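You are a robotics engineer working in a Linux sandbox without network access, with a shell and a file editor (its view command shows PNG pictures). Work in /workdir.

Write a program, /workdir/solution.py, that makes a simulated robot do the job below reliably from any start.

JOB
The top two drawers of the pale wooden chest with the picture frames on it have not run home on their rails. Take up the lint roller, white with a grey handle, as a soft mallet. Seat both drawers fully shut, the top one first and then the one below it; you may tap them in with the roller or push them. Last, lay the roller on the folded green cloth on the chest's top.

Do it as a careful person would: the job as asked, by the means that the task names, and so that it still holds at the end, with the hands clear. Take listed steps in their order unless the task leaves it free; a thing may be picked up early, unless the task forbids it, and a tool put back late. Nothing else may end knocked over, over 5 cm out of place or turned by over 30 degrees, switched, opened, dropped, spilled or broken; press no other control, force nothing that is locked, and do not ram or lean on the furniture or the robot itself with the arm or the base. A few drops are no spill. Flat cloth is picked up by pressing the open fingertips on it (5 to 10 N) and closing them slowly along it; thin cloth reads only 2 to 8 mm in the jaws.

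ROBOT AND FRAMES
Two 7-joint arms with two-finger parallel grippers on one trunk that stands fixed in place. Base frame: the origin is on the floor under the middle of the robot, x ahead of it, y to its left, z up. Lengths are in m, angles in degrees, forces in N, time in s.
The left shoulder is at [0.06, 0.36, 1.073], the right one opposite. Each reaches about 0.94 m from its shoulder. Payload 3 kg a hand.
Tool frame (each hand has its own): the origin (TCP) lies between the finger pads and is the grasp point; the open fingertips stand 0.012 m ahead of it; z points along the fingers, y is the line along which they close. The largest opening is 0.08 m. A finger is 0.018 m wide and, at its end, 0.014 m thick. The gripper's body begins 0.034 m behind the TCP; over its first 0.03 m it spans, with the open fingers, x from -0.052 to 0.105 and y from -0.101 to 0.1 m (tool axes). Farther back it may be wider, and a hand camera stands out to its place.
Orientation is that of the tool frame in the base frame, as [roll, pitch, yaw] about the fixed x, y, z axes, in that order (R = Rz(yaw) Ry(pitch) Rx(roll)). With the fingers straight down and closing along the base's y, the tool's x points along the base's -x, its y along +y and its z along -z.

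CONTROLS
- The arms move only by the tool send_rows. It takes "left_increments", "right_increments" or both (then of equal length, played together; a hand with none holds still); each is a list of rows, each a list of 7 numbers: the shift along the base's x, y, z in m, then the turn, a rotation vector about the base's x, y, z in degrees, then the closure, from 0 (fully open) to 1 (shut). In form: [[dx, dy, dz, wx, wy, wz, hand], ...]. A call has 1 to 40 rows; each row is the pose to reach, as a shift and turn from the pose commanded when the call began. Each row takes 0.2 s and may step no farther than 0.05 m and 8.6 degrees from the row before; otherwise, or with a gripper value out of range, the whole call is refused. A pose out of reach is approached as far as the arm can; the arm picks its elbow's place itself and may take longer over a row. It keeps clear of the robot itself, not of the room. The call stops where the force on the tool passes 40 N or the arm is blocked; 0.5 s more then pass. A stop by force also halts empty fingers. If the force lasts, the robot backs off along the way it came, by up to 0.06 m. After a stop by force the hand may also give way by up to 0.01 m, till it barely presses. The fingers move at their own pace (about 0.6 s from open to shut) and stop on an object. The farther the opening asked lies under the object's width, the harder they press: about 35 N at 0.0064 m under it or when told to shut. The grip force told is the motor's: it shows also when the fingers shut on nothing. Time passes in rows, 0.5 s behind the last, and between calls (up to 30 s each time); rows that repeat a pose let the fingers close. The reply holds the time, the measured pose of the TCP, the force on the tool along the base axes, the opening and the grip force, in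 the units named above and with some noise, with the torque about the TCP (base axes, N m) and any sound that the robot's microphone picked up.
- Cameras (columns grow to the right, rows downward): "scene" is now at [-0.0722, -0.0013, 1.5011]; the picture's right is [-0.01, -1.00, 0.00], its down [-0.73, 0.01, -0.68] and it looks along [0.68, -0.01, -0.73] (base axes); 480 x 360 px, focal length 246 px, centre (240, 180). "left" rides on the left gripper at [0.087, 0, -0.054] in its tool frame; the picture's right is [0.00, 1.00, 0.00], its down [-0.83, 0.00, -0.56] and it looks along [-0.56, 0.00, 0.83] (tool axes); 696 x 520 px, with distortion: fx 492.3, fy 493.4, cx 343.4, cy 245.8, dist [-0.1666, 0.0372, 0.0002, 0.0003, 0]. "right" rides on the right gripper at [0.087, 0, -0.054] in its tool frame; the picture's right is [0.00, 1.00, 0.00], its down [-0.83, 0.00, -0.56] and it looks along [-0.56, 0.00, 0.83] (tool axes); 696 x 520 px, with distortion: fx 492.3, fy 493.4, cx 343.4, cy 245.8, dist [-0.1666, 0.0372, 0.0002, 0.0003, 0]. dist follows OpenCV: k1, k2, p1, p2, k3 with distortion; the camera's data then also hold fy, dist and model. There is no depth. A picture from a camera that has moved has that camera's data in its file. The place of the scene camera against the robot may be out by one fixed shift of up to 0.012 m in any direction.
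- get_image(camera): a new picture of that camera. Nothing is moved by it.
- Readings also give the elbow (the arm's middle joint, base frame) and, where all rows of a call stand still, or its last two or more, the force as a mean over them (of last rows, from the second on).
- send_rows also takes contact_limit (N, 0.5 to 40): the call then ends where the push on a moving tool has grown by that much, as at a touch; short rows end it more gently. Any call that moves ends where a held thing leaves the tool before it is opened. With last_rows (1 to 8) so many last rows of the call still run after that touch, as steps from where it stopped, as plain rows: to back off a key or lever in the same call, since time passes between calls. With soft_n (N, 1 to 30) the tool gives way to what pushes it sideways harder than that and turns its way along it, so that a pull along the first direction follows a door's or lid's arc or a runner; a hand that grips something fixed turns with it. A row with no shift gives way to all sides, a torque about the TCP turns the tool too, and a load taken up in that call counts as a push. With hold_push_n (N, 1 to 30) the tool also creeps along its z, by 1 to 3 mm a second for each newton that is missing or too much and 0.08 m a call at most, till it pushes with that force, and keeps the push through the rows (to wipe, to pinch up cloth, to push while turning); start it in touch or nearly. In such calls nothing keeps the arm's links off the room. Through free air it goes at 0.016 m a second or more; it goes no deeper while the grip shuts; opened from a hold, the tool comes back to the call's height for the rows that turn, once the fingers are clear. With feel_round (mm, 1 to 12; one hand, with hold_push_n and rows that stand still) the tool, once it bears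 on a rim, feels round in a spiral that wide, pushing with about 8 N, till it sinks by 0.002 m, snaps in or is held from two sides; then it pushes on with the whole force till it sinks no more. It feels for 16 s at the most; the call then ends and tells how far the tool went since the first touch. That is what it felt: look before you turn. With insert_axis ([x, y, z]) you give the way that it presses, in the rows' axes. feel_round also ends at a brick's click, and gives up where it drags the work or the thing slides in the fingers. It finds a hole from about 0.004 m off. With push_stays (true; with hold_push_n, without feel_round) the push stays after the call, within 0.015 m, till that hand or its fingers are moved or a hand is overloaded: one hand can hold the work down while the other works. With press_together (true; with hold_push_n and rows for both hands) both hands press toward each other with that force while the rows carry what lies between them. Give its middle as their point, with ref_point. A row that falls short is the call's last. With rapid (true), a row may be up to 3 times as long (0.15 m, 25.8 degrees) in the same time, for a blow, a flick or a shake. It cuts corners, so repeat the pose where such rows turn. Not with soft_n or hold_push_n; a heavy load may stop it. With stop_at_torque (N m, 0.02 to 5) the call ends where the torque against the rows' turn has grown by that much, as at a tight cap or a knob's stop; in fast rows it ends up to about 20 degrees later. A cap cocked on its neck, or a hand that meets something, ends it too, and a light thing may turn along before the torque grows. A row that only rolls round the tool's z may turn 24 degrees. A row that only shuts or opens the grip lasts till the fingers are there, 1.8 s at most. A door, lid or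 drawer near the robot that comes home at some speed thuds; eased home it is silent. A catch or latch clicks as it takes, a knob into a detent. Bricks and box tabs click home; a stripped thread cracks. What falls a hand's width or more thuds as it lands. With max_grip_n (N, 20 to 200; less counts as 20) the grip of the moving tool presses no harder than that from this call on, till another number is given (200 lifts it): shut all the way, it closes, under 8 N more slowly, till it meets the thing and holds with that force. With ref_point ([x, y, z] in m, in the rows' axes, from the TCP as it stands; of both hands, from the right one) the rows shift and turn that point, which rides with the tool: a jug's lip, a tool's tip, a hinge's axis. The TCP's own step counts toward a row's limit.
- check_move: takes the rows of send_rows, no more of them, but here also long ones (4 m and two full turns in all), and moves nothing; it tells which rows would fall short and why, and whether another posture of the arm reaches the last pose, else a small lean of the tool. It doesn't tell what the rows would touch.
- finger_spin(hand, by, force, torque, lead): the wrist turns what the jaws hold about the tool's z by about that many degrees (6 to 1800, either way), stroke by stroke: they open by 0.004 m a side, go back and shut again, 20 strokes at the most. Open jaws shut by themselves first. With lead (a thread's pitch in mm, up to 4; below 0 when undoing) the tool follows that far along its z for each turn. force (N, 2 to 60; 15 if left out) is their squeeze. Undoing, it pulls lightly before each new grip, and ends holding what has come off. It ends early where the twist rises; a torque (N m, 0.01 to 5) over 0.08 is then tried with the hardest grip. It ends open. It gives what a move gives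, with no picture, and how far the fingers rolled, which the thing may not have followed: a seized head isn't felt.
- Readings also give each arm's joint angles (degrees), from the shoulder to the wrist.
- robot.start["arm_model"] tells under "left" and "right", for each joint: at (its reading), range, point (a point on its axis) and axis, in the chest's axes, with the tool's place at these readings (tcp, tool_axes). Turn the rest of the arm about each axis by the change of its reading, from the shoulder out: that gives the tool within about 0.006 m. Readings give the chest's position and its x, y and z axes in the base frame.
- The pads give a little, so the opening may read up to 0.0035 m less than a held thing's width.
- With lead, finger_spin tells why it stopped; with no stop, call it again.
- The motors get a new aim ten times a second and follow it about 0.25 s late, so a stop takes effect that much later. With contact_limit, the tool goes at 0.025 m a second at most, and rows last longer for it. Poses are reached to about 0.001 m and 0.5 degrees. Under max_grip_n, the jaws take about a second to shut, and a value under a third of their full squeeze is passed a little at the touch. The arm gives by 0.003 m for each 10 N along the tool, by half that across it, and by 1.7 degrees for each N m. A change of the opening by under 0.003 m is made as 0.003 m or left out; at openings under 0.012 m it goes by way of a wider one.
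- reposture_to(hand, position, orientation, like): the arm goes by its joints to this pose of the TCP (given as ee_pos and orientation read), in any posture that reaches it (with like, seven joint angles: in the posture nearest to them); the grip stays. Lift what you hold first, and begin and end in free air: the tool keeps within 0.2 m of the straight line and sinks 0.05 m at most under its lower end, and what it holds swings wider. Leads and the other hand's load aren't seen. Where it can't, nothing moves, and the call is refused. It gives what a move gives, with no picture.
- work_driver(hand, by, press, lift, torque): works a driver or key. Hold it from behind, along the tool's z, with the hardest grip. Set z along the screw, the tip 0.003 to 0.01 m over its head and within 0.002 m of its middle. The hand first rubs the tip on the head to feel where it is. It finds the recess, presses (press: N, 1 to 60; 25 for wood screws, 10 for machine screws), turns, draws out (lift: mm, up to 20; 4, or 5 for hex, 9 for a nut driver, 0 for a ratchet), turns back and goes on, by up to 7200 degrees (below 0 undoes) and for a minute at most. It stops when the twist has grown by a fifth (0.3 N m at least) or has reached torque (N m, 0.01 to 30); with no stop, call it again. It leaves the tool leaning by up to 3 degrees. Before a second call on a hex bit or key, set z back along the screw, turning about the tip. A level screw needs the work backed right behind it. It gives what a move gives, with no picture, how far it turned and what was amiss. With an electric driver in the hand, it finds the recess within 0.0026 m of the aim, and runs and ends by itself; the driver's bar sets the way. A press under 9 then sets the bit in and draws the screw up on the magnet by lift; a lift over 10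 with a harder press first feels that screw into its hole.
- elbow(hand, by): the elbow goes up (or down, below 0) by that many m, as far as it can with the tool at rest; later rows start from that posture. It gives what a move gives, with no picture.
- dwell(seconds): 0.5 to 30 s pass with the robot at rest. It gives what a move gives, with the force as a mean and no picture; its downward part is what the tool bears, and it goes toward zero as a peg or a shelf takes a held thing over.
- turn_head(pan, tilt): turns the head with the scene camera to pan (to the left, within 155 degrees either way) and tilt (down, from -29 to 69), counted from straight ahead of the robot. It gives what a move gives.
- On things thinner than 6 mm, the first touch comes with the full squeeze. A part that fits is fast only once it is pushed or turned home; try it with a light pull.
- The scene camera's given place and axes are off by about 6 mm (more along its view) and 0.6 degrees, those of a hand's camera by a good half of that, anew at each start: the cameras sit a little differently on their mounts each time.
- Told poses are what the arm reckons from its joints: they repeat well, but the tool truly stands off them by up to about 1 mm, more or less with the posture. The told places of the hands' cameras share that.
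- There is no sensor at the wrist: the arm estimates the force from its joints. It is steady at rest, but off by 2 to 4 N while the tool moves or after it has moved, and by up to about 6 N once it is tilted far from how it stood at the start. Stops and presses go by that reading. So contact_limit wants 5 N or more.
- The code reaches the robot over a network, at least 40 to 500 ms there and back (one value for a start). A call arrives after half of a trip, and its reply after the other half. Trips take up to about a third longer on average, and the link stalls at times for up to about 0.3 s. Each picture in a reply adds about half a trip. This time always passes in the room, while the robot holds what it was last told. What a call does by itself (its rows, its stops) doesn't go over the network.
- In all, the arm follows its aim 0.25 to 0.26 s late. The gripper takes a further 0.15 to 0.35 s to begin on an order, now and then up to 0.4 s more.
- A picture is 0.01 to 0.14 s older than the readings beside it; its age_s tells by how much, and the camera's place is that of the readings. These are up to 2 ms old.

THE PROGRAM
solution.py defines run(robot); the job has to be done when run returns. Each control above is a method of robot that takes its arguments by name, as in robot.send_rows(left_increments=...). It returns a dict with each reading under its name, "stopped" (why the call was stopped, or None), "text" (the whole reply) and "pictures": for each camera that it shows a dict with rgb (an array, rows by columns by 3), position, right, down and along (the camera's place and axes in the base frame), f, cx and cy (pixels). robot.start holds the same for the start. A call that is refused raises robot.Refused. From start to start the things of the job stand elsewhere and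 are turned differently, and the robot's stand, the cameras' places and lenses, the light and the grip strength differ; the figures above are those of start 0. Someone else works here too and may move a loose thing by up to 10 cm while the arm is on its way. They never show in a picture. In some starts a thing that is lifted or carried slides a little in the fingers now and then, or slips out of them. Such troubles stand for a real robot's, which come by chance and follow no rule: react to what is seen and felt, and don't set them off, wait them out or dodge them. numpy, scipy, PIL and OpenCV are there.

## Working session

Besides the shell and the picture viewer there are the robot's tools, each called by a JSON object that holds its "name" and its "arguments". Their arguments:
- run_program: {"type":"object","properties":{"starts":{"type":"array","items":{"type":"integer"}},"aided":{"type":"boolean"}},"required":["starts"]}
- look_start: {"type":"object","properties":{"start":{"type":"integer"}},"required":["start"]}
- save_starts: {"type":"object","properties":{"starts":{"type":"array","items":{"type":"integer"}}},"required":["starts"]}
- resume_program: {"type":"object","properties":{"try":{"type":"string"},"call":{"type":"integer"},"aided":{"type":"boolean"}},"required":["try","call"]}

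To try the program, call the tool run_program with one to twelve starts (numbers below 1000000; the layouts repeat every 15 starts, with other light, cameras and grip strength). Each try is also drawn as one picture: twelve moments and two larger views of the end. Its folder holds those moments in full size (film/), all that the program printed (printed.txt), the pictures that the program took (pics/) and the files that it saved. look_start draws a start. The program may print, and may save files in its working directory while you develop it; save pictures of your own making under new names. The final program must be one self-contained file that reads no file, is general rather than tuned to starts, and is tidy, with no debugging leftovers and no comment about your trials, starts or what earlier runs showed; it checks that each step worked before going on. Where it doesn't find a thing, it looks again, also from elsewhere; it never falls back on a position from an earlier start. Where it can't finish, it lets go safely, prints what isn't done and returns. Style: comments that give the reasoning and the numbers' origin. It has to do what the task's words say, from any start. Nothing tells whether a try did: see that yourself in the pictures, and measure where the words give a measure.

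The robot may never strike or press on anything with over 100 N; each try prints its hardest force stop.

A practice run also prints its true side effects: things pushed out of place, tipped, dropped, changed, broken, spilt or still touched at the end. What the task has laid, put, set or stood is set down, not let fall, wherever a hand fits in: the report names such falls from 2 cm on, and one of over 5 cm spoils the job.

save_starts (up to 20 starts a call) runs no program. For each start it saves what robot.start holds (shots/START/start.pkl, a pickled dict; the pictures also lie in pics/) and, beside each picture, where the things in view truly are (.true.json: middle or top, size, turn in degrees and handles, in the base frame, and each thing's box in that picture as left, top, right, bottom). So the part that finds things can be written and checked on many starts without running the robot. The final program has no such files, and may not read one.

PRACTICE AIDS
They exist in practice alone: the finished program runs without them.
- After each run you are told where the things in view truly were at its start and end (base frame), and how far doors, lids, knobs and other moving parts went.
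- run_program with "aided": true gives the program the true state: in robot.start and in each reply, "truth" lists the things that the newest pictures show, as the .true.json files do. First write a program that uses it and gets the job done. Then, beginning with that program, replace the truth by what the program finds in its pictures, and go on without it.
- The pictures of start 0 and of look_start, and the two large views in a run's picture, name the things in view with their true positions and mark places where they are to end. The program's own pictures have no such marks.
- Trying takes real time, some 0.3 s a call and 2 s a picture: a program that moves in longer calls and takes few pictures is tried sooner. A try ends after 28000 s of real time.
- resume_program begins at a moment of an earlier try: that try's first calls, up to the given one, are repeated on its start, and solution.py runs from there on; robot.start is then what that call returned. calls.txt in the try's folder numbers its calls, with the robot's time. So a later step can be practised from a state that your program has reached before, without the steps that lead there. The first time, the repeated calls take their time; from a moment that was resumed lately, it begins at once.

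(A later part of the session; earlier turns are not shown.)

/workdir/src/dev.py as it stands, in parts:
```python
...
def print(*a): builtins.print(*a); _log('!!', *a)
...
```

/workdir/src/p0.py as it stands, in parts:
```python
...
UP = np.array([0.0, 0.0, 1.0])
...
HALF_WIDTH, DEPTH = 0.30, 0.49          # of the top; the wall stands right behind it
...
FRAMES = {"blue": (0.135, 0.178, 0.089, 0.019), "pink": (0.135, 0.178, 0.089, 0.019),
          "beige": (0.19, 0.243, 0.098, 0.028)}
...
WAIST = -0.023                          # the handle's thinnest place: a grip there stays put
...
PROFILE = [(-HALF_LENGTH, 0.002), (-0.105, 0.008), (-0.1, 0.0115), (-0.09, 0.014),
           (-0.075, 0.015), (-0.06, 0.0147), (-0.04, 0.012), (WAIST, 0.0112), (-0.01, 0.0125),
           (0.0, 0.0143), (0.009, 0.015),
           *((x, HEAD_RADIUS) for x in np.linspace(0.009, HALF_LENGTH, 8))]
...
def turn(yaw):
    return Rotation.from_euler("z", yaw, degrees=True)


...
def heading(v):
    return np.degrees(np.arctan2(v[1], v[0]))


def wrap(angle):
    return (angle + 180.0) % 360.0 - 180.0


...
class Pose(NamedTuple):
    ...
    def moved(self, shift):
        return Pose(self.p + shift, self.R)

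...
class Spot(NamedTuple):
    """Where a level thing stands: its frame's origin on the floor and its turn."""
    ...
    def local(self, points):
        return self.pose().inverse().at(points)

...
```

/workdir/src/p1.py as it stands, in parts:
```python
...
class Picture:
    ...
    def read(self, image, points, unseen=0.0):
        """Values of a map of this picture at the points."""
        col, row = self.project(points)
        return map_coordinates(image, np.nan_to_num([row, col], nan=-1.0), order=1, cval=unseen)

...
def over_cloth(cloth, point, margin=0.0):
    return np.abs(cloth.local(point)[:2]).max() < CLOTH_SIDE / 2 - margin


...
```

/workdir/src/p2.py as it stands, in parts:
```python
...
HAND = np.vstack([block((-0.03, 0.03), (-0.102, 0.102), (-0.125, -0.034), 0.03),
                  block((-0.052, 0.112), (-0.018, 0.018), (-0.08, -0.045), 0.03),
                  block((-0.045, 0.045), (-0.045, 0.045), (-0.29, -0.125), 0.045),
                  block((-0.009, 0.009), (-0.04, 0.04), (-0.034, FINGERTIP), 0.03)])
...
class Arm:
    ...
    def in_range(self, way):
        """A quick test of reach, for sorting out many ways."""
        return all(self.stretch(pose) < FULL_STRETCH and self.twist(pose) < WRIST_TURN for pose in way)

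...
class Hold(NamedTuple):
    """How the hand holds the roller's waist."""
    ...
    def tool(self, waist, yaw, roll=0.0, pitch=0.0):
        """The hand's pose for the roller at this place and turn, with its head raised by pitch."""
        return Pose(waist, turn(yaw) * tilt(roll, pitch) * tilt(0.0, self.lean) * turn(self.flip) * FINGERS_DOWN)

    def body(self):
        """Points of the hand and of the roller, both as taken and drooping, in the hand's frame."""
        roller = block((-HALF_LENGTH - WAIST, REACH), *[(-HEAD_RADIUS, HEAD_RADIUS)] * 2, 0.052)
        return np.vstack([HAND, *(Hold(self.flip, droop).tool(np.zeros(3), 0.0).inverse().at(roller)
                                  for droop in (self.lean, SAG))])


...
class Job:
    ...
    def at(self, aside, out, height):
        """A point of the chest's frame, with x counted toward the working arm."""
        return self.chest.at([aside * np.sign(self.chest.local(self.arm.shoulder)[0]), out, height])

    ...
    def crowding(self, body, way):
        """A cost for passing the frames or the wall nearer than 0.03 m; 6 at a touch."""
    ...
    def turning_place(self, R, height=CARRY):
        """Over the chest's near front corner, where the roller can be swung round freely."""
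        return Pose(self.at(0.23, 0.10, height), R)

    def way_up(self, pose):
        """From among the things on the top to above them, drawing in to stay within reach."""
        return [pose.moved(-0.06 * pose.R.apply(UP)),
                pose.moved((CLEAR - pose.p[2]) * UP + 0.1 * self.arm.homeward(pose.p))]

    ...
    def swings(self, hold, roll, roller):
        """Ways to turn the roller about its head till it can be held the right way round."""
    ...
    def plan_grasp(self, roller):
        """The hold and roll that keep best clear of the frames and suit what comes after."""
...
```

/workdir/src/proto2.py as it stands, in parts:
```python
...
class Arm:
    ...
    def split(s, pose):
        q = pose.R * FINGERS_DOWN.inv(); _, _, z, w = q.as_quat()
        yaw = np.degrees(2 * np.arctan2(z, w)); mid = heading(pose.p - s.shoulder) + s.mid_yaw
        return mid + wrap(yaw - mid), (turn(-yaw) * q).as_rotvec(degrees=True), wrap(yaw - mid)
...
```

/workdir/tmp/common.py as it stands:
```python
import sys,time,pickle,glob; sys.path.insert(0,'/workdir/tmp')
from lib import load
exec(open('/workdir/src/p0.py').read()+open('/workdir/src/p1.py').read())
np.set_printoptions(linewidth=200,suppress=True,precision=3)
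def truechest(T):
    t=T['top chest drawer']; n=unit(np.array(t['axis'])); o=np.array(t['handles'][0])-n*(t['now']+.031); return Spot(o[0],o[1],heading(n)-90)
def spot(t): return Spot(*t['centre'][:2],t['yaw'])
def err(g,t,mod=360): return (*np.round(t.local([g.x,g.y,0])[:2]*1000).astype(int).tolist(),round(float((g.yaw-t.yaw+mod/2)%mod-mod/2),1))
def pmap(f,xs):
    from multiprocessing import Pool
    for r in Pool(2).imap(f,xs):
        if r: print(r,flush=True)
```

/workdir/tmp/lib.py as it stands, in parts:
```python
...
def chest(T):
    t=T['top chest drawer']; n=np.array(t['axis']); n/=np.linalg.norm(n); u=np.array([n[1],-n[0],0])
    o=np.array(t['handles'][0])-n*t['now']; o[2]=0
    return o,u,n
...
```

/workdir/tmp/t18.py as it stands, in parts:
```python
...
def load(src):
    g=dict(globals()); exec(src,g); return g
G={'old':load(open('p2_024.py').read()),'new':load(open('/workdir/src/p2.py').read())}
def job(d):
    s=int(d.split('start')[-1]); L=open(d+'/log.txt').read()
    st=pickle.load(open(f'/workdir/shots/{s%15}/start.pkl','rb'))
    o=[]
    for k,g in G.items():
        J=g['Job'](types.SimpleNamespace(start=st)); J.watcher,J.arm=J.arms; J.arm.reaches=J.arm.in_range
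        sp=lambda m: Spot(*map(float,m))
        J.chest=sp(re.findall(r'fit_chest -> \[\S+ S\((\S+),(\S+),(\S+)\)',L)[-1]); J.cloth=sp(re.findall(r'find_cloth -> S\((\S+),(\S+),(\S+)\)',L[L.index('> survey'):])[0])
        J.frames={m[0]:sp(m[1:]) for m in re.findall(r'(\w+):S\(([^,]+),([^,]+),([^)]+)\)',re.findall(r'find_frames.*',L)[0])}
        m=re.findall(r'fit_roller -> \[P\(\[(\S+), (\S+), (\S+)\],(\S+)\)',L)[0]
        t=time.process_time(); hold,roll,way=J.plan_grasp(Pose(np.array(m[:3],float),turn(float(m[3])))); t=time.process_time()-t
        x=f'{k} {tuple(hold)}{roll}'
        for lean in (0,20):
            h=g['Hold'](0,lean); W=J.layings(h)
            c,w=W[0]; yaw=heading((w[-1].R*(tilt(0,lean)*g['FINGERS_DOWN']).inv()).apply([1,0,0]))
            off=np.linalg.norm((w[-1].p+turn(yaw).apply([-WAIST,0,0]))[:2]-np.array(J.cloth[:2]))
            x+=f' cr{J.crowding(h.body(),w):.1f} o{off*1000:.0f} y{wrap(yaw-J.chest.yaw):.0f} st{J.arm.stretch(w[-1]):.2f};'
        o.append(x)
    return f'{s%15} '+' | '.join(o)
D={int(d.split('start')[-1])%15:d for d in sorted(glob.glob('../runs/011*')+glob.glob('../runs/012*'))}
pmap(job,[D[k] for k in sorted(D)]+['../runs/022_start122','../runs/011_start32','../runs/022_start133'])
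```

{"name": "run_program", "arguments": {"starts": [302,303,304,305,306,307,308,309,310,311,312,313]}}

```text
start 302: the program ran to its end; ended at 99 s after 50 calls; force stops 0; side effects: none; picture: runs/025_start302/film.png
truly, at the start (base frame, m): lint roller middle [0.622, -0.196, 1.046], turned 153.0 degrees; top chest drawer middle [0.762, 0.018, 0.944], slid to 0.05 (shut 0.0, open 0.36); fourth chest drawer middle [0.758, 0.023, 0.784], slid to 0.05 (shut 0.0, open 0.36); folded cleaning cloth middle [0.837, -0.337, 1.03], turned 64.0 degrees; photo frame middle [0.838, -0.058, 1.109], turned -93.0 degrees; colouring pencil middle [0.675, 0.009, 0.931], turned -136.0 degrees; colouring pencil middle [0.688, 0.028, 0.931], turned -135.0 degrees; pinned note middle [0.57, -0.229, 0.815], its own corners [[0.472, -0.164, 0.698], [0.65, -0.325, 0.701], [0.654, -0.309, 0.939], [0.484, -0.139, 0.931]], 10% lying open
truly, at the end (base frame, m): lint roller middle [0.802, -0.334, 1.066], turned 15.0 degrees; top chest drawer middle [0.798, -0.017, 0.944], slid to -0.0 (shut 0.0, open 0.36); fourth chest drawer middle [0.793, -0.013, 0.784], slid to -0.0 (shut 0.0, open 0.36); folded cleaning cloth middle [0.837, -0.337, 1.03], turned 64.0 degrees; photo frame middle [0.838, -0.058, 1.109], turned -93.0 degrees
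truly, parts that move: top chest drawer slides from 0 (shut) to 360 (open) mm: 50 at the start, -0 to 50 on the way, -0 at the end; fourth chest drawer slides from 0 (shut) to 360 (open) mm: 50 at the start, -0 to 50 on the way, -0 at the end; third chest drawer slides from 0 (shut) to 360 (open) mm: 0 at the start, 0 to 0 on the way, 0 at the end
Both drawers are shut and the roller lies on the cloth.

start 303: the program ran to its end; ended at 100 s after 50 calls; force stops 0; side effects: none; picture: runs/025_start303/film.png
truly, at the start (base frame, m): lint roller middle [0.576, 0.004, 1.046], turned 45.0 degrees; top chest drawer middle [0.762, 0.089, 0.944], slid to 0.05 (shut 0.0, open 0.36); fourth chest drawer middle [0.758, 0.093, 0.784], slid to 0.05 (shut 0.0, open 0.36); folded cleaning cloth middle [0.785, -0.205, 1.03], turned -24.0 degrees; photo frame middle [0.778, 0.073, 1.109], turned -93.0 degrees; photo frame middle [0.912, 0.263, 1.109], turned -83.0 degrees; colouring pencil middle [0.732, 0.152, 0.931], turned -136.0 degrees; colouring pencil middle [0.688, 0.098, 0.931], turned -135.0 degrees; colouring pencil middle [0.675, 0.08, 0.931], turned -136.0 degrees; colouring pencil middle [0.709, 0.111, 0.931], turned -135.0 degrees; colouring pencil middle [0.753, 0.165, 0.931], turned -134.0 degrees; colouring pencil middle [0.728, 0.121, 0.931], turned -134.0 degrees
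truly, at the end (base frame, m): lint roller middle [0.774, -0.207, 1.066], turned 15.0 degrees; top chest drawer middle [0.798, 0.054, 0.944], slid to -0.0 (shut 0.0, open 0.36); fourth chest drawer middle [0.793, 0.058, 0.784], slid to -0.0 (shut 0.0, open 0.36); folded cleaning cloth middle [0.785, -0.205, 1.03], turned -24.0 degrees; photo frame middle [0.778, 0.073, 1.109], turned -93.0 degrees
truly, parts that move: top chest drawer slides from 0 (shut) to 360 (open) mm: 50 at the start, -0 to 50 on the way, -0 at the end; fourth chest drawer slides from 0 (shut) to 360 (open) mm: 50 at the start, -0 to 50 on the way, -0 at the end; third chest drawer slides from 0 (shut) to 360 (open) mm: 0 at the start, 0 to 0 on the way, 0 at the end
Both drawers are shut and the roller lies on the cloth.

start 304: the program ran to its end; ended at 90 s after 50 calls; force stops 0; side effects: none; picture: runs/025_start304/film.png
truly, at the start (base frame, m): lint roller middle [0.623, -0.04, 1.046], turned -9.0 degrees; top chest drawer middle [0.762, 0.089, 0.944], slid to 0.05 (shut 0.0, open 0.36); fourth chest drawer middle [0.758, 0.094, 0.784], slid to 0.05 (shut 0.0, open 0.36); folded cleaning cloth middle [0.849, -0.235, 1.03], turned -121.0 degrees; window handle middle [0.71, -0.469, 1.5], turned to 0.0 degrees (shut 0.0, open 90.0); photo frame middle [0.779, 0.072, 1.109], turned -93.0 degrees; pinned note middle [0.696, -0.288, 0.867], its own corners [[0.643, -0.271, 0.86], [0.718, -0.325, 0.823], [0.74, -0.323, 0.891], [0.67, -0.254, 0.912]], 39% lying open; photo frame middle [0.913, 0.262, 1.109], turned -83.0 degrees; colouring pencil middle [0.688, 0.099, 0.931], turned -135.0 degrees; colouring pencil middle [0.732, 0.153, 0.931], turned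 -136.0 degrees; colouring pencil middle [0.675, 0.08, 0.931], turned -136.0 degrees; colouring pencil middle [0.709, 0.111, 0.931], turned -135.0 degrees; photo frame middle [0.985, 0.009, 1.141], turned -97.0 degrees; colouring pencil middle [0.753, 0.165, 0.931], turned -134.0 degrees; colouring pencil middle [0.728, 0.121, 0.931], turned -134.0 degrees; colouring pencil middle [0.779, 0.171, 0.931], turned -134.0 degrees
truly, at the end (base frame, m): lint roller middle [0.825, -0.243, 1.066], turned 15.0 degrees; top chest drawer middle [0.798, 0.054, 0.944], slid to -0.0 (shut 0.0, open 0.36); fourth chest drawer middle [0.793, 0.058, 0.784], slid to -0.0 (shut 0.0, open 0.36); folded cleaning cloth middle [0.849, -0.235, 1.03], turned -121.0 degrees; window handle middle [0.71, -0.469, 1.5], turned to 0.0 degrees (shut 0.0, open 90.0); photo frame middle [0.779, 0.072, 1.109], turned -93.0 degrees
truly, parts that move: top chest drawer slides from 0 (shut) to 360 (open) mm: 50 at the start, -0 to 50 on the way, -0 at the end; fourth chest drawer slides from 0 (shut) to 360 (open) mm: 50 at the start, -0 to 50 on the way, -0 at the end; window handle turns from 0 (shut) to 90 (open) degrees: 0 at the start, 0 to 0 on the way, 0 at the end; third chest drawer slides from 0 (shut) to 360 (open) mm: 0 at the start, 0 to 0 on the way, 0 at the end
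Both drawers are shut and the roller lies on the cloth.

start 305: the program ran to its end; ended at 107 s after 60 calls; force stops 0; side effects: none; picture: runs/025_start305/film.png
truly, at the start (base frame, m): lint roller middle [0.571, 0.008, 1.046], turned 45.0 degrees; top chest drawer middle [0.762, 0.089, 0.944], slid to 0.05 (shut 0.0, open 0.36); fourth chest drawer middle [0.758, 0.093, 0.784], slid to 0.05 (shut 0.0, open 0.36); folded cleaning cloth middle [0.81, -0.211, 1.03], turned -138.0 degrees; photo frame middle [0.774, 0.077, 1.109], turned -93.0 degrees; colouring pencil middle [0.675, 0.08, 0.931], turned -136.0 degrees; colouring pencil middle [0.688, 0.098, 0.931], turned -135.0 degrees; pinned note middle [0.57, -0.158, 0.815], its own corners [[0.472, -0.093, 0.698], [0.65, -0.254, 0.701], [0.654, -0.238, 0.939], [0.484, -0.068, 0.931]], 10% lying open; colouring pencil middle [0.709, 0.111, 0.931], turned -135.0 degrees; pinned note middle [0.696, -0.288, 0.867], its own corners [[0.643, -0.271, 0.86], [0.717, -0.325, 0.823], [0.739, -0.324, 0.891], [0.67, -0.255, 0.912]], 39% lying open
truly, at the end (base frame, m): lint roller middle [0.789, -0.212, 1.066], turned -1.0 degrees; top chest drawer middle [0.798, 0.054, 0.944], slid to -0.0 (shut 0.0, open 0.36); fourth chest drawer middle [0.793, 0.058, 0.784], slid to -0.0 (shut 0.0, open 0.36); folded cleaning cloth middle [0.81, -0.211, 1.03], turned -138.0 degrees; photo frame middle [0.774, 0.077, 1.109], turned -93.0 degrees
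truly, parts that move: top chest drawer slides from 0 (shut) to 360 (open) mm: 50 at the start, -0 to 50 on the way, -0 at the end; fourth chest drawer slides from 0 (shut) to 360 (open) mm: 50 at the start, -0 to 50 on the way, -0 at the end; third chest drawer slides from 0 (shut) to 360 (open) mm: 0 at the start, 0 to 0 on the way, 0 at the end
Setback: the roller is not where it was seen.
Both drawers are shut and the roller lies on the cloth.

start 306: the program ran to its end; ended at 137 s after 67 calls; force stops 0; side effects: none; picture: runs/025_start306/film.png
truly, at the start (base frame, m): lint roller middle [0.667, -0.052, 1.046], turned -100.0 degrees; top chest drawer middle [0.833, 0.089, 0.944], slid to 0.05 (shut 0.0, open 0.36); fourth chest drawer middle [0.829, 0.093, 0.784], slid to 0.05 (shut 0.0, open 0.36); folded cleaning cloth middle [0.87, -0.233, 1.03], turned -147.0 degrees
truly, at the end (base frame, m): lint roller middle [0.852, -0.237, 1.066], turned -1.0 degrees; top chest drawer middle [0.868, 0.054, 0.944], slid to -0.0 (shut 0.0, open 0.36); fourth chest drawer middle [0.864, 0.058, 0.784], slid to -0.0 (shut 0.0, open 0.36); folded cleaning cloth middle [0.87, -0.233, 1.03], turned -147.0 degrees; photo frame middle [0.907, 0.015, 1.109], turned -93.0 degrees
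truly, parts that move: top chest drawer slides from 0 (shut) to 360 (open) mm: 50 at the start, -0 to 50 on the way, -0 at the end; fourth chest drawer slides from 0 (shut) to 360 (open) mm: 50 at the start, -0 to 50 on the way, -0 at the end; third chest drawer slides from 0 (shut) to 360 (open) mm: 0 at the start, 0 to 0 on the way, 0 at the end
Both drawers are shut and the roller lies on the cloth.

start 307: the program ran to its end; ended at 62 s after 70 calls; force stops 0; side effects: none; picture: runs/025_start307/film.png
truly, at the start (base frame, m): lint roller middle [0.705, -0.073, 1.046], turned -149.0 degrees; top chest drawer middle [0.833, 0.089, 0.944], slid to 0.05 (shut 0.0, open 0.36); fourth chest drawer middle [0.829, 0.093, 0.784], slid to 0.05 (shut 0.0, open 0.36); folded cleaning cloth middle [0.882, -0.178, 1.03], turned -8.0 degrees; photo frame middle [0.844, 0.077, 1.109], turned -93.0 degrees; colouring pencil middle [0.746, 0.08, 0.931], turned -136.0 degrees; colouring pencil middle [0.759, 0.098, 0.931], turned -135.0 degrees; colouring pencil middle [0.78, 0.111, 0.931], turned -135.0 degrees; colouring pencil middle [0.803, 0.152, 0.931], turned -136.0 degrees
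truly, at the end (base frame, m): lint roller middle [0.792, -0.061, 1.046], turned -151.0 degrees; top chest drawer middle [0.833, 0.089, 0.944], slid to 0.05 (shut 0.0, open 0.36); fourth chest drawer middle [0.829, 0.093, 0.784], slid to 0.05 (shut 0.0, open 0.36); folded cleaning cloth middle [0.882, -0.178, 1.03], turned -8.0 degrees; photo frame middle [0.844, 0.077, 1.109], turned -93.0 degrees
truly, parts that move: top chest drawer slides from 0 (shut) to 360 (open) mm: 50 at the start, 50 to 50 on the way, 50 at the end; fourth chest drawer slides from 0 (shut) to 360 (open) mm: 50 at the start, 50 to 50 on the way, 50 at the end
Setback: the roller is not where it was seen.
Setback: the roller is out of reach.
Setback: the roller is out of reach.
Setback: the roller is out of reach.
Setback: the roller is out of reach.
Setback: the roller is out of reach.
Setback: the roller is out of reach.
Setback: the roller is out of reach.
Setback: the roller is out of reach.
Setback: the roller is out of reach.
Stopped, because there were too many setbacks. Not done: shutting the top drawer, shutting the second drawer, laying the roller on the cloth.

start 308: the program ran to its end; ended at 146 s after 78 calls; force stops 0; side effects: none; picture: runs/025_start308/film.png
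truly, at the start (base frame, m): lint roller middle [0.66, -0.112, 1.046], turned -143.0 degrees; top chest drawer middle [0.833, 0.018, 0.944], slid to 0.05 (shut 0.0, open 0.36); fourth chest drawer middle [0.829, 0.023, 0.784], slid to 0.05 (shut 0.0, open 0.36); folded cleaning cloth middle [0.8, -0.255, 1.03], turned 123.0 degrees
truly, at the end (base frame, m): lint roller middle [0.778, -0.257, 1.066], turned -16.0 degrees; top chest drawer middle [0.868, -0.017, 0.944], slid to -0.0 (shut 0.0, open 0.36); fourth chest drawer middle [0.864, -0.013, 0.784], slid to -0.0 (shut 0.0, open 0.36); folded cleaning cloth middle [0.8, -0.255, 1.03], turned 123.0 degrees; photo frame middle [0.919, -0.068, 1.109], turned -93.0 degrees
truly, parts that move: top chest drawer slides from 0 (shut) to 360 (open) mm: 50 at the start, -0 to 50 on the way, -0 at the end; fourth chest drawer slides from 0 (shut) to 360 (open) mm: 50 at the start, -0 to 50 on the way, -0 at the end; third chest drawer slides from 0 (shut) to 360 (open) mm: 0 at the start, 0 to 0 on the way, 0 at the end
Both drawers are shut and the roller lies on the cloth.

start 309: the program ran to its end; ended at 135 s after 60 calls; force stops 0; side effects: none; picture: runs/025_start309/film.png
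truly, at the start (base frame, m): lint roller middle [0.583, -0.053, 1.046], turned 45.0 degrees; top chest drawer middle [0.762, 0.089, 0.944], slid to 0.05 (shut 0.0, open 0.36); fourth chest drawer middle [0.758, 0.094, 0.784], slid to 0.05 (shut 0.0, open 0.36); folded cleaning cloth middle [0.735, -0.205, 1.03], turned -138.0 degrees; photo frame middle [0.786, 0.016, 1.109], turned -93.0 degrees
truly, at the end (base frame, m): lint roller middle [0.716, -0.204, 1.066], turned 0.0 degrees; top chest drawer middle [0.798, 0.054, 0.944], slid to -0.0 (shut 0.0, open 0.36); fourth chest drawer middle [0.793, 0.058, 0.784], slid to -0.0 (shut 0.0, open 0.36); folded cleaning cloth middle [0.735, -0.205, 1.03], turned -138.0 degrees; photo frame middle [0.786, 0.016, 1.109], turned -93.0 degrees
truly, parts that move: top chest drawer slides from 0 (shut) to 360 (open) mm: 50 at the start, -0 to 50 on the way, -0 at the end; fourth chest drawer slides from 0 (shut) to 360 (open) mm: 50 at the start, -0 to 50 on the way, -0 at the end; third chest drawer slides from 0 (shut) to 360 (open) mm: 0 at the start, 0 to 0 on the way, 0 at the end
Setback: the roller is not where it was seen.
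Both drawers are shut and the roller lies on the cloth.

start 310: the program ran to its end; ended at 108 s after 62 calls; force stops 0; side effects: none; picture: runs/025_start310/film.png
truly, at the start (base frame, m): lint roller middle [0.652, -0.072, 1.046], turned 45.0 degrees; top chest drawer middle [0.833, 0.018, 0.944], slid to 0.05 (shut 0.0, open 0.36); fourth chest drawer middle [0.829, 0.023, 0.784], slid to 0.05 (shut 0.0, open 0.36); folded cleaning cloth middle [0.765, -0.231, 1.03], turned -29.0 degrees; photo frame middle [0.854, -0.003, 1.109], turned -93.0 degrees
truly, at the end (base frame, m): lint roller middle [0.748, -0.233, 1.066], turned 15.0 degrees; top chest drawer middle [0.868, -0.017, 0.944], slid to -0.0 (shut 0.0, open 0.36); fourth chest drawer middle [0.864, -0.013, 0.784], slid to -0.0 (shut 0.0, open 0.36); folded cleaning cloth middle [0.765, -0.231, 1.03], turned -29.0 degrees; photo frame middle [0.854, -0.003, 1.109], turned -93.0 degrees
truly, parts that move: top chest drawer slides from 0 (shut) to 360 (open) mm: 50 at the start, -0 to 50 on the way, -0 at the end; fourth chest drawer slides from 0 (shut) to 360 (open) mm: 50 at the start, -0 to 50 on the way, -0 at the end; third chest drawer slides from 0 (shut) to 360 (open) mm: 0 at the start, 0 to 0 on the way, 0 at the end
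Setback: the roller is not where it was seen.
Both drawers are shut and the roller lies on the cloth.

start 311: the program ran to its end; ended at 104 s after 50 calls; force stops 0; side effects: none; picture: runs/025_start311/film.png
truly, at the start (base frame, m): lint roller middle [0.657, -0.063, 1.046], turned 56.0 degrees; top chest drawer middle [0.762, 0.018, 0.944], slid to 0.05 (shut 0.0, open 0.36); fourth chest drawer middle [0.758, 0.023, 0.784], slid to 0.05 (shut 0.0, open 0.36); folded cleaning cloth middle [0.78, -0.257, 1.03], turned -45.0 degrees; photo frame middle [0.848, -0.067, 1.109], turned -93.0 degrees
truly, at the end (base frame, m): lint roller middle [0.766, -0.253, 1.066], turned 0.0 degrees; top chest drawer middle [0.798, -0.017, 0.944], slid to -0.0 (shut 0.0, open 0.36); fourth chest drawer middle [0.793, -0.013, 0.784], slid to -0.0 (shut 0.0, open 0.36); folded cleaning cloth middle [0.78, -0.257, 1.03], turned -45.0 degrees; photo frame middle [0.848, -0.067, 1.109], turned -93.0 degrees
truly, parts that move: top chest drawer slides from 0 (shut) to 360 (open) mm: 50 at the start, -0 to 50 on the way, -0 at the end; fourth chest drawer slides from 0 (shut) to 360 (open) mm: 50 at the start, -0 to 50 on the way, -0 at the end; third chest drawer slides from 0 (shut) to 360 (open) mm: 0 at the start, 0 to 0 on the way, 0 at the end
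Both drawers are shut and the roller lies on the cloth.

start 312: the program ran to its end; ended at 107 s after 50 calls; force stops 0; side effects: none; picture: runs/025_start312/film.png
truly, at the start (base frame, m): lint roller middle [0.629, -0.088, 1.046], turned 146.0 degrees; top chest drawer middle [0.762, 0.019, 0.944], slid to 0.05 (shut 0.0, open 0.36); fourth chest drawer middle [0.758, 0.023, 0.784], slid to 0.05 (shut 0.0, open 0.36); folded cleaning cloth middle [0.819, -0.336, 1.03], turned 57.0 degrees; window handle middle [0.71, -0.54, 1.5], turned to 0.0 degrees (shut 0.0, open 90.0); photo frame middle [0.849, -0.069, 1.109], turned -93.0 degrees
truly, at the end (base frame, m): lint roller middle [0.785, -0.33, 1.066], turned 14.0 degrees; top chest drawer middle [0.798, -0.017, 0.944], slid to -0.0 (shut 0.0, open 0.36); fourth chest drawer middle [0.793, -0.012, 0.784], slid to -0.0 (shut 0.0, open 0.36); folded cleaning cloth middle [0.819, -0.336, 1.03], turned 57.0 degrees; photo frame middle [0.849, -0.069, 1.109], turned -93.0 degrees
truly, parts that move: top chest drawer slides from 0 (shut) to 360 (open) mm: 50 at the start, -0 to 50 on the way, -0 at the end; fourth chest drawer slides from 0 (shut) to 360 (open) mm: 50 at the start, -0 to 50 on the way, -0 at the end; window handle turns from 0 (shut) to 90 (open) degrees: 0 at the start, 0 to 0 on the way, 0 at the end; third chest drawer slides from 0 (shut) to 360 (open) mm: 0 at the start, 0 to 0 on the way, 0 at the end
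Both drawers are shut and the roller lies on the cloth.

start 313: the program ran to its end; ended at 99 s after 50 calls; force stops 0; side effects: none; picture: runs/025_start313/film.png
truly, at the start (base frame, m): lint roller middle [0.42, -0.564, 1.046], turned 95.0 degrees; top chest drawer middle [0.652, -0.526, 0.944], slid to 0.05 (shut 0.0, open 0.36); fourth chest drawer middle [0.652, -0.52, 0.784], slid to 0.05 (shut 0.0, open 0.36); folded cleaning cloth middle [0.448, -0.822, 1.03], turned 43.0 degrees; photo frame middle [0.62, -0.594, 1.109], turned -138.0 degrees; colouring pencil middle [0.584, -0.471, 0.931], turned 179.0 degrees; colouring pencil middle [0.606, -0.467, 0.931], turned -180.0 degrees; colouring pencil middle [0.63, -0.473, 0.931], turned 180.0 degrees; colouring pencil middle [0.65, -0.479, 0.931], turned -179.0 degrees
truly, at the end (base frame, m): lint roller middle [0.429, -0.795, 1.066], turned -45.0 degrees; top chest drawer middle [0.652, -0.576, 0.944], slid to -0.0 (shut 0.0, open 0.36); fourth chest drawer middle [0.652, -0.57, 0.784], slid to -0.0 (shut 0.0, open 0.36); folded cleaning cloth middle [0.448, -0.822, 1.03], turned 43.0 degrees; photo frame middle [0.62, -0.594, 1.109], turned -138.0 degrees
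truly, parts that move: top chest drawer slides from 0 (shut) to 360 (open) mm: 50 at the start, -0 to 50 on the way, -0 at the end; fourth chest drawer slides from 0 (shut) to 360 (open) mm: 50 at the start, -0 to 50 on the way, -0 at the end; window handle turns from 0 (shut) to 90 (open) degrees: 0 at the start, 0 to 0 on the way, 0 at the end; third chest drawer slides from 0 (shut) to 360 (open) mm: 0 at the start, 0 to 0 on the way, 0 at the end
Both drawers are shut and the roller lies on the cloth.
```

```bash
cd /workdir/runs/025_start307; awk '{printf "%s:%s:%s  ", $1,$2,substr($4,1,5)}' calls.txt; echo; ls pics | grep png | tr '\n' ' '; python3 - <<'E'
from PIL import Image
import glob
r=sorted(glob.glob('pics/*_right.png')); l=sorted(glob.glob('pics/*_left.png'))
im=Image.new('RGB',(1392,520)); im.paste(Image.open(r[-1]),(0,0)); im.paste(Image.open(l[-1]),(696,0)); im.save('/workdir/tmp/a.png')
E
```

```text
1:7.1:check  2:9.7:send_  3:9.8:check  4:11.6:send_  5:11.7:get_i  6:11.8:get_i  7:13.3:check  8:14.1:send_  9:14.2:get_i  10:14.3:get_i  11:14.4:get_i  12:16.5:get_i  13:18.4:check  14:21.0:send_  15:21.1:get_i  16:23.9:send_  17:24.0:check  18:25.6:send_  19:25.7:get_i  20:25.8:get_i  21:26.0:get_i  22:28.0:get_i  23:29.2:check  24:30.0:send_  25:30.1:get_i  26:30.2:get_i  27:30.4:get_i  28:32.3:get_i  29:33.5:check  30:34.3:send_  31:34.4:get_i  32:34.5:get_i  33:34.7:get_i  34:36.6:get_i  35:37.7:check  36:38.5:send_  37:38.6:get_i  38:38.8:get_i  39:38.9:get_i  40:41.0:get_i  41:42.1:check  42:42.9:send_  43:43.0:get_i  44:43.1:get_i  45:43.3:get_i  46:45.3:get_i  47:46.5:check  48:47.3:send_  49:47.4:get_i  50:47.5:get_i  51:47.7:get_i  52:49.3:get_i  53:50.4:check  54:51.2:send_  55:51.3:get_i  56:51.4:get_i  57:51.6:get_i  58:53.5:get_i  59:54.7:check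  60:55.5:send_  61:55.5:get_i  62:55.7:get_i  63:55.9:get_i  64:57.7:get_i  65:58.8:check  66:59.6:send_  67:59.7:get_i  68:59.9:get_i  69:60.2:get_i  70:62.4:get_i  
000_left.png 000_right.png 000_scene.png 006_left.png 007_right.png 011_right.png 012_left.png 013_scene.png 014_left.png 018_right.png 022_right.png 023_left.png 024_scene.png 025_left.png 028_right.png 029_left.png 030_scene.png 031_left.png 034_right.png 035_left.png 036_scene.png 037_left.png 040_right.png 041_left.png 042_scene.png 043_left.png 046_right.png 047_left.png 048_scene.png 049_left.png 052_right.png 053_left.png 054_scene.png 055_left.png 058_right.png 059_left.png 060_scene.png 061_left.png 064_right.png 065_left.png 066_scene.png 067_left.png 070_right.png 071_left.png 072_scene.png 073_left.png 
```

View /workdir/tmp/a.png

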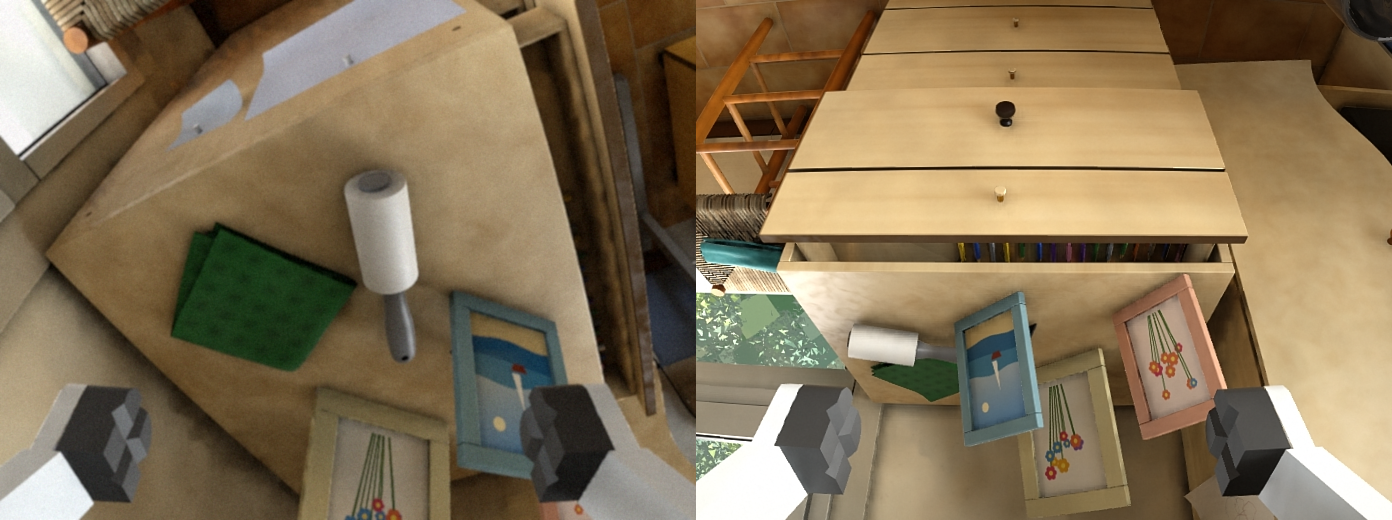

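```bash
cd /workdir/tmp; cat > t20.py <<'E'
from common import *
import re
for d in sorted(glob.glob('../runs/0*')):
    try: L=open(d+'/log.txt').read()
    except: continue
    if 'not where' not in L: continue
    a,b=L.split('not where',1)
    pat=r'fit_roller -> \[P\(\[(\S+), (\S+), (\S+)\],(\S+)\)'
    try:
        p=np.array(re.findall(pat,a)[0],float); q=np.array(re.findall(pat,b)[0],float)
    except IndexError: continue
    dd=q-p; print(d[8:],p[[0,1,3]],'->',np.round(dd[:2],3),f'{np.hypot(*dd[:2]):.3f} dir rel {wrap(heading(dd)-p[3]):.0f} dyaw {wrap(dd[3]):.0f}')
E
python3 t20.py; cat lib.py | head -30
```

```text
009_start17 [  0.617  -0.194 153.   ] -> [0.065 0.067] 0.093 dir rel -107 dyaw 22
009_start7 [   0.705   -0.068 -148.   ] -> [-0.049  0.066] 0.082 dir rel -85 dyaw 10
010_start13 [ 0.417 -0.558 95.   ] -> [ 0.01  -0.205] 0.205 dir rel 178 dyaw -156
010_start19 [ 0.619 -0.037 -9.   ] -> [ 0.172 -0.232] 0.289 dir rel -44 dyaw 23
011_start31 [ 0.658 -0.013 45.   ] -> [0.056 0.025] 0.061 dir rel -21 dyaw 0
011_start33 [ 0.574  0.002 46.   ] -> [ 0.042 -0.07 ] 0.082 dir rel -105 dyaw 21
011_start37 [   0.704   -0.076 -149.   ] -> [ 0.06  -0.036] 0.070 dir rel 118 dyaw -6
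011_start38 [   0.66    -0.115 -143.   ] -> [0.07  0.022] 0.073 dir rel 160 dyaw -29
011_start40 [ 0.654 -0.08  45.   ] -> [ 0.055 -0.047] 0.072 dir rel -86 dyaw 13
012_start106 [ 0.656 -0.008 45.   ] -> [0.047 0.038] 0.060 dir rel -6 dyaw 0
012_start108 [ 0.577  0.006 45.   ] -> [ 0.06  -0.054] 0.081 dir rel -87 dyaw 10
012_start112 [   0.703   -0.074 -149.   ] -> [-0.038  0.018] 0.042 dir rel -56 dyaw -28
022_start129 [ 0.589 -0.052 45.   ] -> [0.037 0.058] 0.069 dir rel 12 dyaw -1
022_start130 [ 0.652 -0.074 45.   ] -> [ 0.055 -0.048] 0.073 dir rel -86 dyaw 6
import pickle,json,numpy as np,cv2
def load(s):
    d=pickle.load(open(f'/workdir/shots/{s}/start.pkl','rb'))
    T={}
    for c in('scene','left','right'):
        for t in json.load(open(f'/workdir/shots/{s}/pics/000_{c}.true.json'))['things']: T[t['name']]=t
    return d,T
def project(p,P):
    P=np.asarray(P,float); d=P-p['position']
    z=d@np.asarray(p['along']); zz=np.maximum(z,1e-3); x=d@np.asarray(p['right'])/zz; y=d@np.asarray(p['down'])/zz
    r2=x*x+y*y
    ok=z>0.02
    if 'dist' in p:
        k1,k2,p1,p2,k3=p['dist']; ok&=r2<1.3
        k=1+r2*(k1+r2*(k2+r2*k3)); x,y=x*k+2*p1*x*y+p2*(r2+2*x*x),y*k+p1*(r2+2*y*y)+2*p2*x*y
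    u=p['f']*x+p['cx']; v=p.get('fy',p['f'])*y+p['cy']
    return np.where(ok,u,-1e4),np.where(ok,v,-1e4)
def chest(T):
    t=T['top chest drawer']; n=np.array(t['axis']); n/=np.linalg.norm(n); u=np.array([n[1],-n[0],0])
    o=np.array(t['handles'][0])-n*t['now']; o[2]=0
    return o,u,n
def rect(p,o,a,b,ra,rb,res):
    A,B=np.meshgrid(np.arange(*ra,res),np.arange(rb[1],rb[0],-res))
    P=o+A[...,None]*a+B[...,None]*b
    u,v=project(p,P)
    return cv2.remap(p['rgb'][...,::-1].copy(),u.astype('f4'),v.astype('f4'),cv2.INTER_LINEAR)
def grid(im,ra,rb,res,step=.1):
    for a in np.arange(np.ceil(ra[0]/step)*step,ra[1],step):
        x=int(round((a-ra[0])/res)); im[::4,min(x,im.shape[1]-1)]=(0,0,255); cv2.putText(im,f'{a:.2f}',(x+2,12),0,.4,(0,255,255),1)
    for b in np.arange(np.ceil(rb[0]/step)*step,rb[1],step):
```

```bash
cd /workdir/tmp; cat > mc.py <<'E'
from common import *
import re,types,sys,functools
exec(open('/workdir/src/p2.py').read())
D={int(d.split('start')[-1])%15:d for d in sorted(glob.glob('../runs/011*')+glob.glob('../runs/012*'))}
def setup(k):
    d=D[k]; L=open(d+'/log.txt').read(); st,T=load(k)
    J=Job(types.SimpleNamespace(start=st)); J.watcher,J.arm=J.arms; J.arm.reaches=J.arm.in_range
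    sp=lambda m: Spot(*map(float,m))
    J.chest=sp(re.findall(r'fit_chest -> \[\S+ S\((\S+),(\S+),(\S+)\)',L)[-1]); J.cloth=sp(re.findall(r'find_cloth -> S\((\S+),(\S+),(\S+)\)',L[L.index('> survey'):])[0])
    J.frames={m[0]:sp(m[1:]) for m in re.findall(r'(\w+):S\(([^,]+),([^,]+),([^)]+)\)',re.findall(r'find_frames.*',L)[0])}
    m=re.findall(r'fit_roller -> \[P\(\[(\S+), (\S+), (\S+)\],(\S+)\)',L)[0]
    J.layings=functools.cache(J.layings)
    return J,Pose(np.array(m[:3],float),turn(float(m[3])))
OUT=np.array([(x,s*w,0) for x,w in PROFILE for s in (-1,1)])
def legal(J,r):
    P=r.at(OUT); l=J.chest.local(P)
    if np.abs(l[:,0]).max()>HALF_WIDTH+.01 or l[:,1].max()>.01 or l[:,1].min()<-DEPTH: return False
    if any(over_cloth(J.cloth,p,-.005) for p in P): return False
    for n,s in J.frames.items():
        w,h,dp,_=FRAMES[n]; x,y,_=s.local(P).T
        if ((np.abs(x)<w/2+.01)&(y>-.01)&(y<dp+.01)).any(): return False
    return True
def samples(J,r0,n,seed):
    rng=np.random.default_rng(seed); out=[]
    while len(out)<n:
        a=rng.uniform(0,2*np.pi); d=rng.uniform(.04,.1)
        r=Pose(r0.p+d*np.array([np.cos(a),np.sin(a),0]),turn(r0.yaw+rng.uniform(-30,30)))
        if legal(J,r): out.append(r)
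    return out
E
cat > t21.py <<'E'
from mc import *
def job(k):
    J,r0=setup(k); none=flip=0; cr=[]; sw=[]
    for r in samples(J,r0,40,k):
        try: hold,roll,way=J.plan_grasp(r)
        except Setback: none+=1; continue
        flip+=hold.flip>0; cr.append(J.crowding(HAND,way+([] if hold.flip else [way[0],J.turning_place(way[0].R)])))
        if hold.flip:
            w=J.swings(hold,roll,r)[0][1]; sw.append(J.crowding(hold.body(),w))
    cr=np.array(cr); sw=np.array(sw)
    return f'{k} none {none} flip {flip} crowd>3 {(cr>3).sum()} >5 {(cr>5).sum()} >6 {(cr>6).sum()} max {cr.max():.1f} | swing>3 {(sw>3).sum()} >6 {(sw>6).sum()}'
pmap(job,range(15))
E
time python3 t21.py
```

```text
0 none 0 flip 0 crowd>3 1 >5 0 >6 0 max 3.1 | swing>3 0 >6 0
1 none 0 flip 0 crowd>3 0 >5 0 >6 0 max 0.0 | swing>3 0 >6 0
2 none 0 flip 0 crowd>3 1 >5 0 >6 0 max 3.5 | swing>3 0 >6 0
3 none 0 flip 0 crowd>3 1 >5 0 >6 0 max 4.2 | swing>3 0 >6 0
4 none 0 flip 0 crowd>3 1 >5 0 >6 0 max 3.2 | swing>3 0 >6 0
5 none 0 flip 0 crowd>3 0 >5 0 >6 0 max 0.0 | swing>3 0 >6 0
6 none 0 flip 40 crowd>3 0 >5 0 >6 0 max 0.0 | swing>3 0 >6 0
7 none 4 flip 21 crowd>3 1 >5 0 >6 0 max 4.3 | swing>3 12 >6 1
8 none 0 flip 19 crowd>3 0 >5 0 >6 0 max 0.0 | swing>3 0 >6 0
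9 none 0 flip 0 crowd>3 2 >5 0 >6 0 max 4.7 | swing>3 0 >6 0
10 none 0 flip 0 crowd>3 0 >5 0 >6 0 max 1.4 | swing>3 0 >6 0
11 none 0 flip 0 crowd>3 2 >5 0 >6 0 max 4.6 | swing>3 0 >6 0
12 none 0 flip 0 crowd>3 4 >5 1 >6 0 max 5.2 | swing>3 0 >6 0
13 none 0 flip 0 crowd>3 19 >5 15 >6 13 max 11.4 | swing>3 0 >6 0
14 none 0 flip 2 crowd>3 0 >5 0 >6 0 max 1.3 | swing>3 0 >6 0
real	1m59.631s
user	3m38.506s
sys	0m0.215s
```

```bash
cd /workdir/tmp; cat > t22.py <<'E'
from mc import *
def best(J,r,x,flips,rolls=(0,-8,8,-16,16),short=0):
    b=99
    for flip,lean,roll in product(flips,(0,10,-10),rolls):
        g=Hold(flip,lean).tool(r.at([x,0,0]),r.yaw,roll); g=g.moved(-short*g.R.apply(UP))
        way=[J.way_up(g)[1],g.moved(.09*UP),g]
        if J.arm.in_range(way): b=min(b,J.crowding(HAND,way))
    return b
def slant(J,r,x,flips,rolls=(0,-8,8,-16,16),short=0):
    b=99
    for flip,lean,roll in product(flips,(0,10,-10),rolls):
        g=Hold(flip,lean).tool(r.at([x,0,0]),r.yaw,roll); g=g.moved(-short*g.R.apply(UP))
        way=[J.way_up(g)[1],g.moved(-.09*g.R.apply(UP)),g]
        if J.arm.in_range(way): b=min(b,J.crowding(HAND,way))
    return b
def clear(J,r):
    P=r.at(OUT); o=[]
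    for n,s in J.frames.items():
        w,h,dp,_=FRAMES[n]; x,y,_=s.local(P).T
        o.append(np.hypot((np.abs(x)-w/2).clip(0),np.maximum(-y,y-dp).clip(0)).min())
    return min(o)
def job(k):
    J,r0=setup(k); out=[]
    for r in samples(J,r0,40,k):
        w0=best(J,r,WAIST,(0,))
        if w0>3.5 and (k not in (6,7,8) or best(J,r,WAIST,(180,))>3 or best(J,r,.059,(0,180),short=.006)>3):
            l=J.chest.local(r.p)
            out.append(f'{k} at {l[0]*100:.0f},{l[1]*100:.0f},{wrap(r.yaw-J.chest.yaw):.0f} clear {clear(J,r)*100:.0f}: w0 {w0:.1f} slant {slant(J,r,WAIST,(0,)):.1f} w180 {best(J,r,WAIST,(180,)):.1f} head {best(J,r,.059,(0,180),short=.006):.1f} hs {slant(J,r,.059,(0,180),short=.006):.1f} end {slant(J,r,.09,(0,180),short=.006):.1f} bulge {slant(J,r,-.08,(0,180)):.1f} w30 {slant(J,r,WAIST,(0,180),(-30,30)):.1f}')
    return '\n'.join(out)
pmap(job,[13,7,12,6,8,9,11,3])
E
time python3 t22.py
```

```text
13 at -17,-21,114 clear 4: w0 6.9 slant 6.9 w180 6.9 head 0.0 hs 0.0 end 0.0 bulge 6.5 w30 3.6
13 at -16,-16,92 clear 3: w0 8.7 slant 8.7 w180 8.7 head 0.0 hs 0.0 end 0.0 bulge 8.5 w30 6.2
13 at -18,-17,112 clear 5: w0 5.0 slant 5.0 w180 5.0 head 0.0 hs 0.0 end 0.0 bulge 8.3 w30 2.8
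13 at -17,-16,100 clear 4: w0 6.9 slant 6.9 w180 6.9 head 0.0 hs 0.0 end 0.0 bulge 7.5 w30 4.0
13 at -15,-12,81 clear 4: w0 5.3 slant 5.3 w180 5.3 head 0.0 hs 0.0 end 0.0 bulge 6.6 w30 1.5
13 at -16,-19,82 clear 2: w0 7.7 slant 7.7 w180 7.7 head 3.1 hs 3.1 end 0.0 bulge 0.8 w30 4.3
13 at -17,-17,81 clear 4: w0 5.8 slant 5.8 w180 5.8 head 0.0 hs 0.0 end 0.0 bulge 1.5 w30 3.5
13 at -16,-14,72 clear 4: w0 6.4 slant 6.4 w180 6.4 head 0.0 hs 0.0 end 0.0 bulge 4.0 w30 2.9
13 at -15,-17,74 clear 2: w0 8.3 slant 8.3 w180 8.3 head 4.0 hs 4.0 end 0.5 bulge 2.2 w30 5.1
13 at -18,-14,90 clear 6: w0 4.3 slant 4.3 w180 4.3 head 0.0 hs 0.0 end 0.0 bulge 5.3 w30 0.9
13 at -15,-17,81 clear 2: w0 9.3 slant 9.3 w180 9.3 head 3.0 hs 3.0 end 0.0 bulge 4.9 w30 7.0
13 at -19,-19,96 clear 6: w0 3.9 slant 3.9 w180 3.9 head 0.0 hs 0.0 end 0.0 bulge 1.2 w30 0.1
13 at -15,-13,73 clear 4: w0 6.3 slant 6.3 w180 6.3 head 0.0 hs 0.0 end 0.0 bulge 6.4 w30 3.2
13 at -17,-17,90 clear 4: w0 6.2 slant 6.2 w180 6.2 head 0.0 hs 0.0 end 0.0 bulge 4.9 w30 3.1
13 at -18,-18,73 clear 5: w0 4.7 slant 4.7 w180 4.7 head 1.5 hs 1.5 end 0.0 bulge 0.0 w30 0.7
13 at -16,-19,93 clear 2: w0 8.0 slant 8.0 w180 8.0 head 1.2 hs 1.2 end 0.0 bulge 4.4 w30 5.2
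7 at -15,-17,146 clear 3: w0 99.0 slant 3.8 w180 99.0 head 0.0 hs 0.0 end 0.0 bulge 99.0 w30 2.2
7 at -14,-16,151 clear 1: w0 99.0 slant 4.0 w180 99.0 head 0.0 hs 0.0 end 0.0 bulge 99.0 w30 3.5
7 at -13,-8,-171 clear 1: w0 99.0 slant 99.0 w180 4.3 head 0.0 hs 0.0 end 0.0 bulge 99.0 w30 1.7
7 at -15,-15,149 clear 2: w0 99.0 slant 1.7 w180 99.0 head 0.0 hs 0.0 end 0.0 bulge 99.0 w30 1.1
7 at -14,-19,146 clear 4: w0 99.0 slant 99.0 w180 99.0 head 0.0 hs 0.0 end 0.0 bulge 99.0 w30 5.7
12 at -10,-14,80 clear 2: w0 4.0 slant 4.0 w180 4.0 head 0.0 hs 0.0 end 0.0 bulge 9.3 w30 0.0
12 at -9,-13,77 clear 2: w0 3.6 slant 3.6 w180 3.6 head 0.0 hs 0.0 end 0.0 bulge 9.4 w30 0.0
9 at -14,-11,27 clear 2: w0 3.8 slant 3.8 w180 99.0 head 7.4 hs 7.4 end 8.3 bulge 0.0 w30 0.0
11 at -6,-12,35 clear 4: w0 3.9 slant 3.9 w180 99.0 head 4.4 hs 4.4 end 4.1 bulge 2.7 w30 0.0
real	0m6.948s
user	0m12.120s
sys	0m0.160s
```

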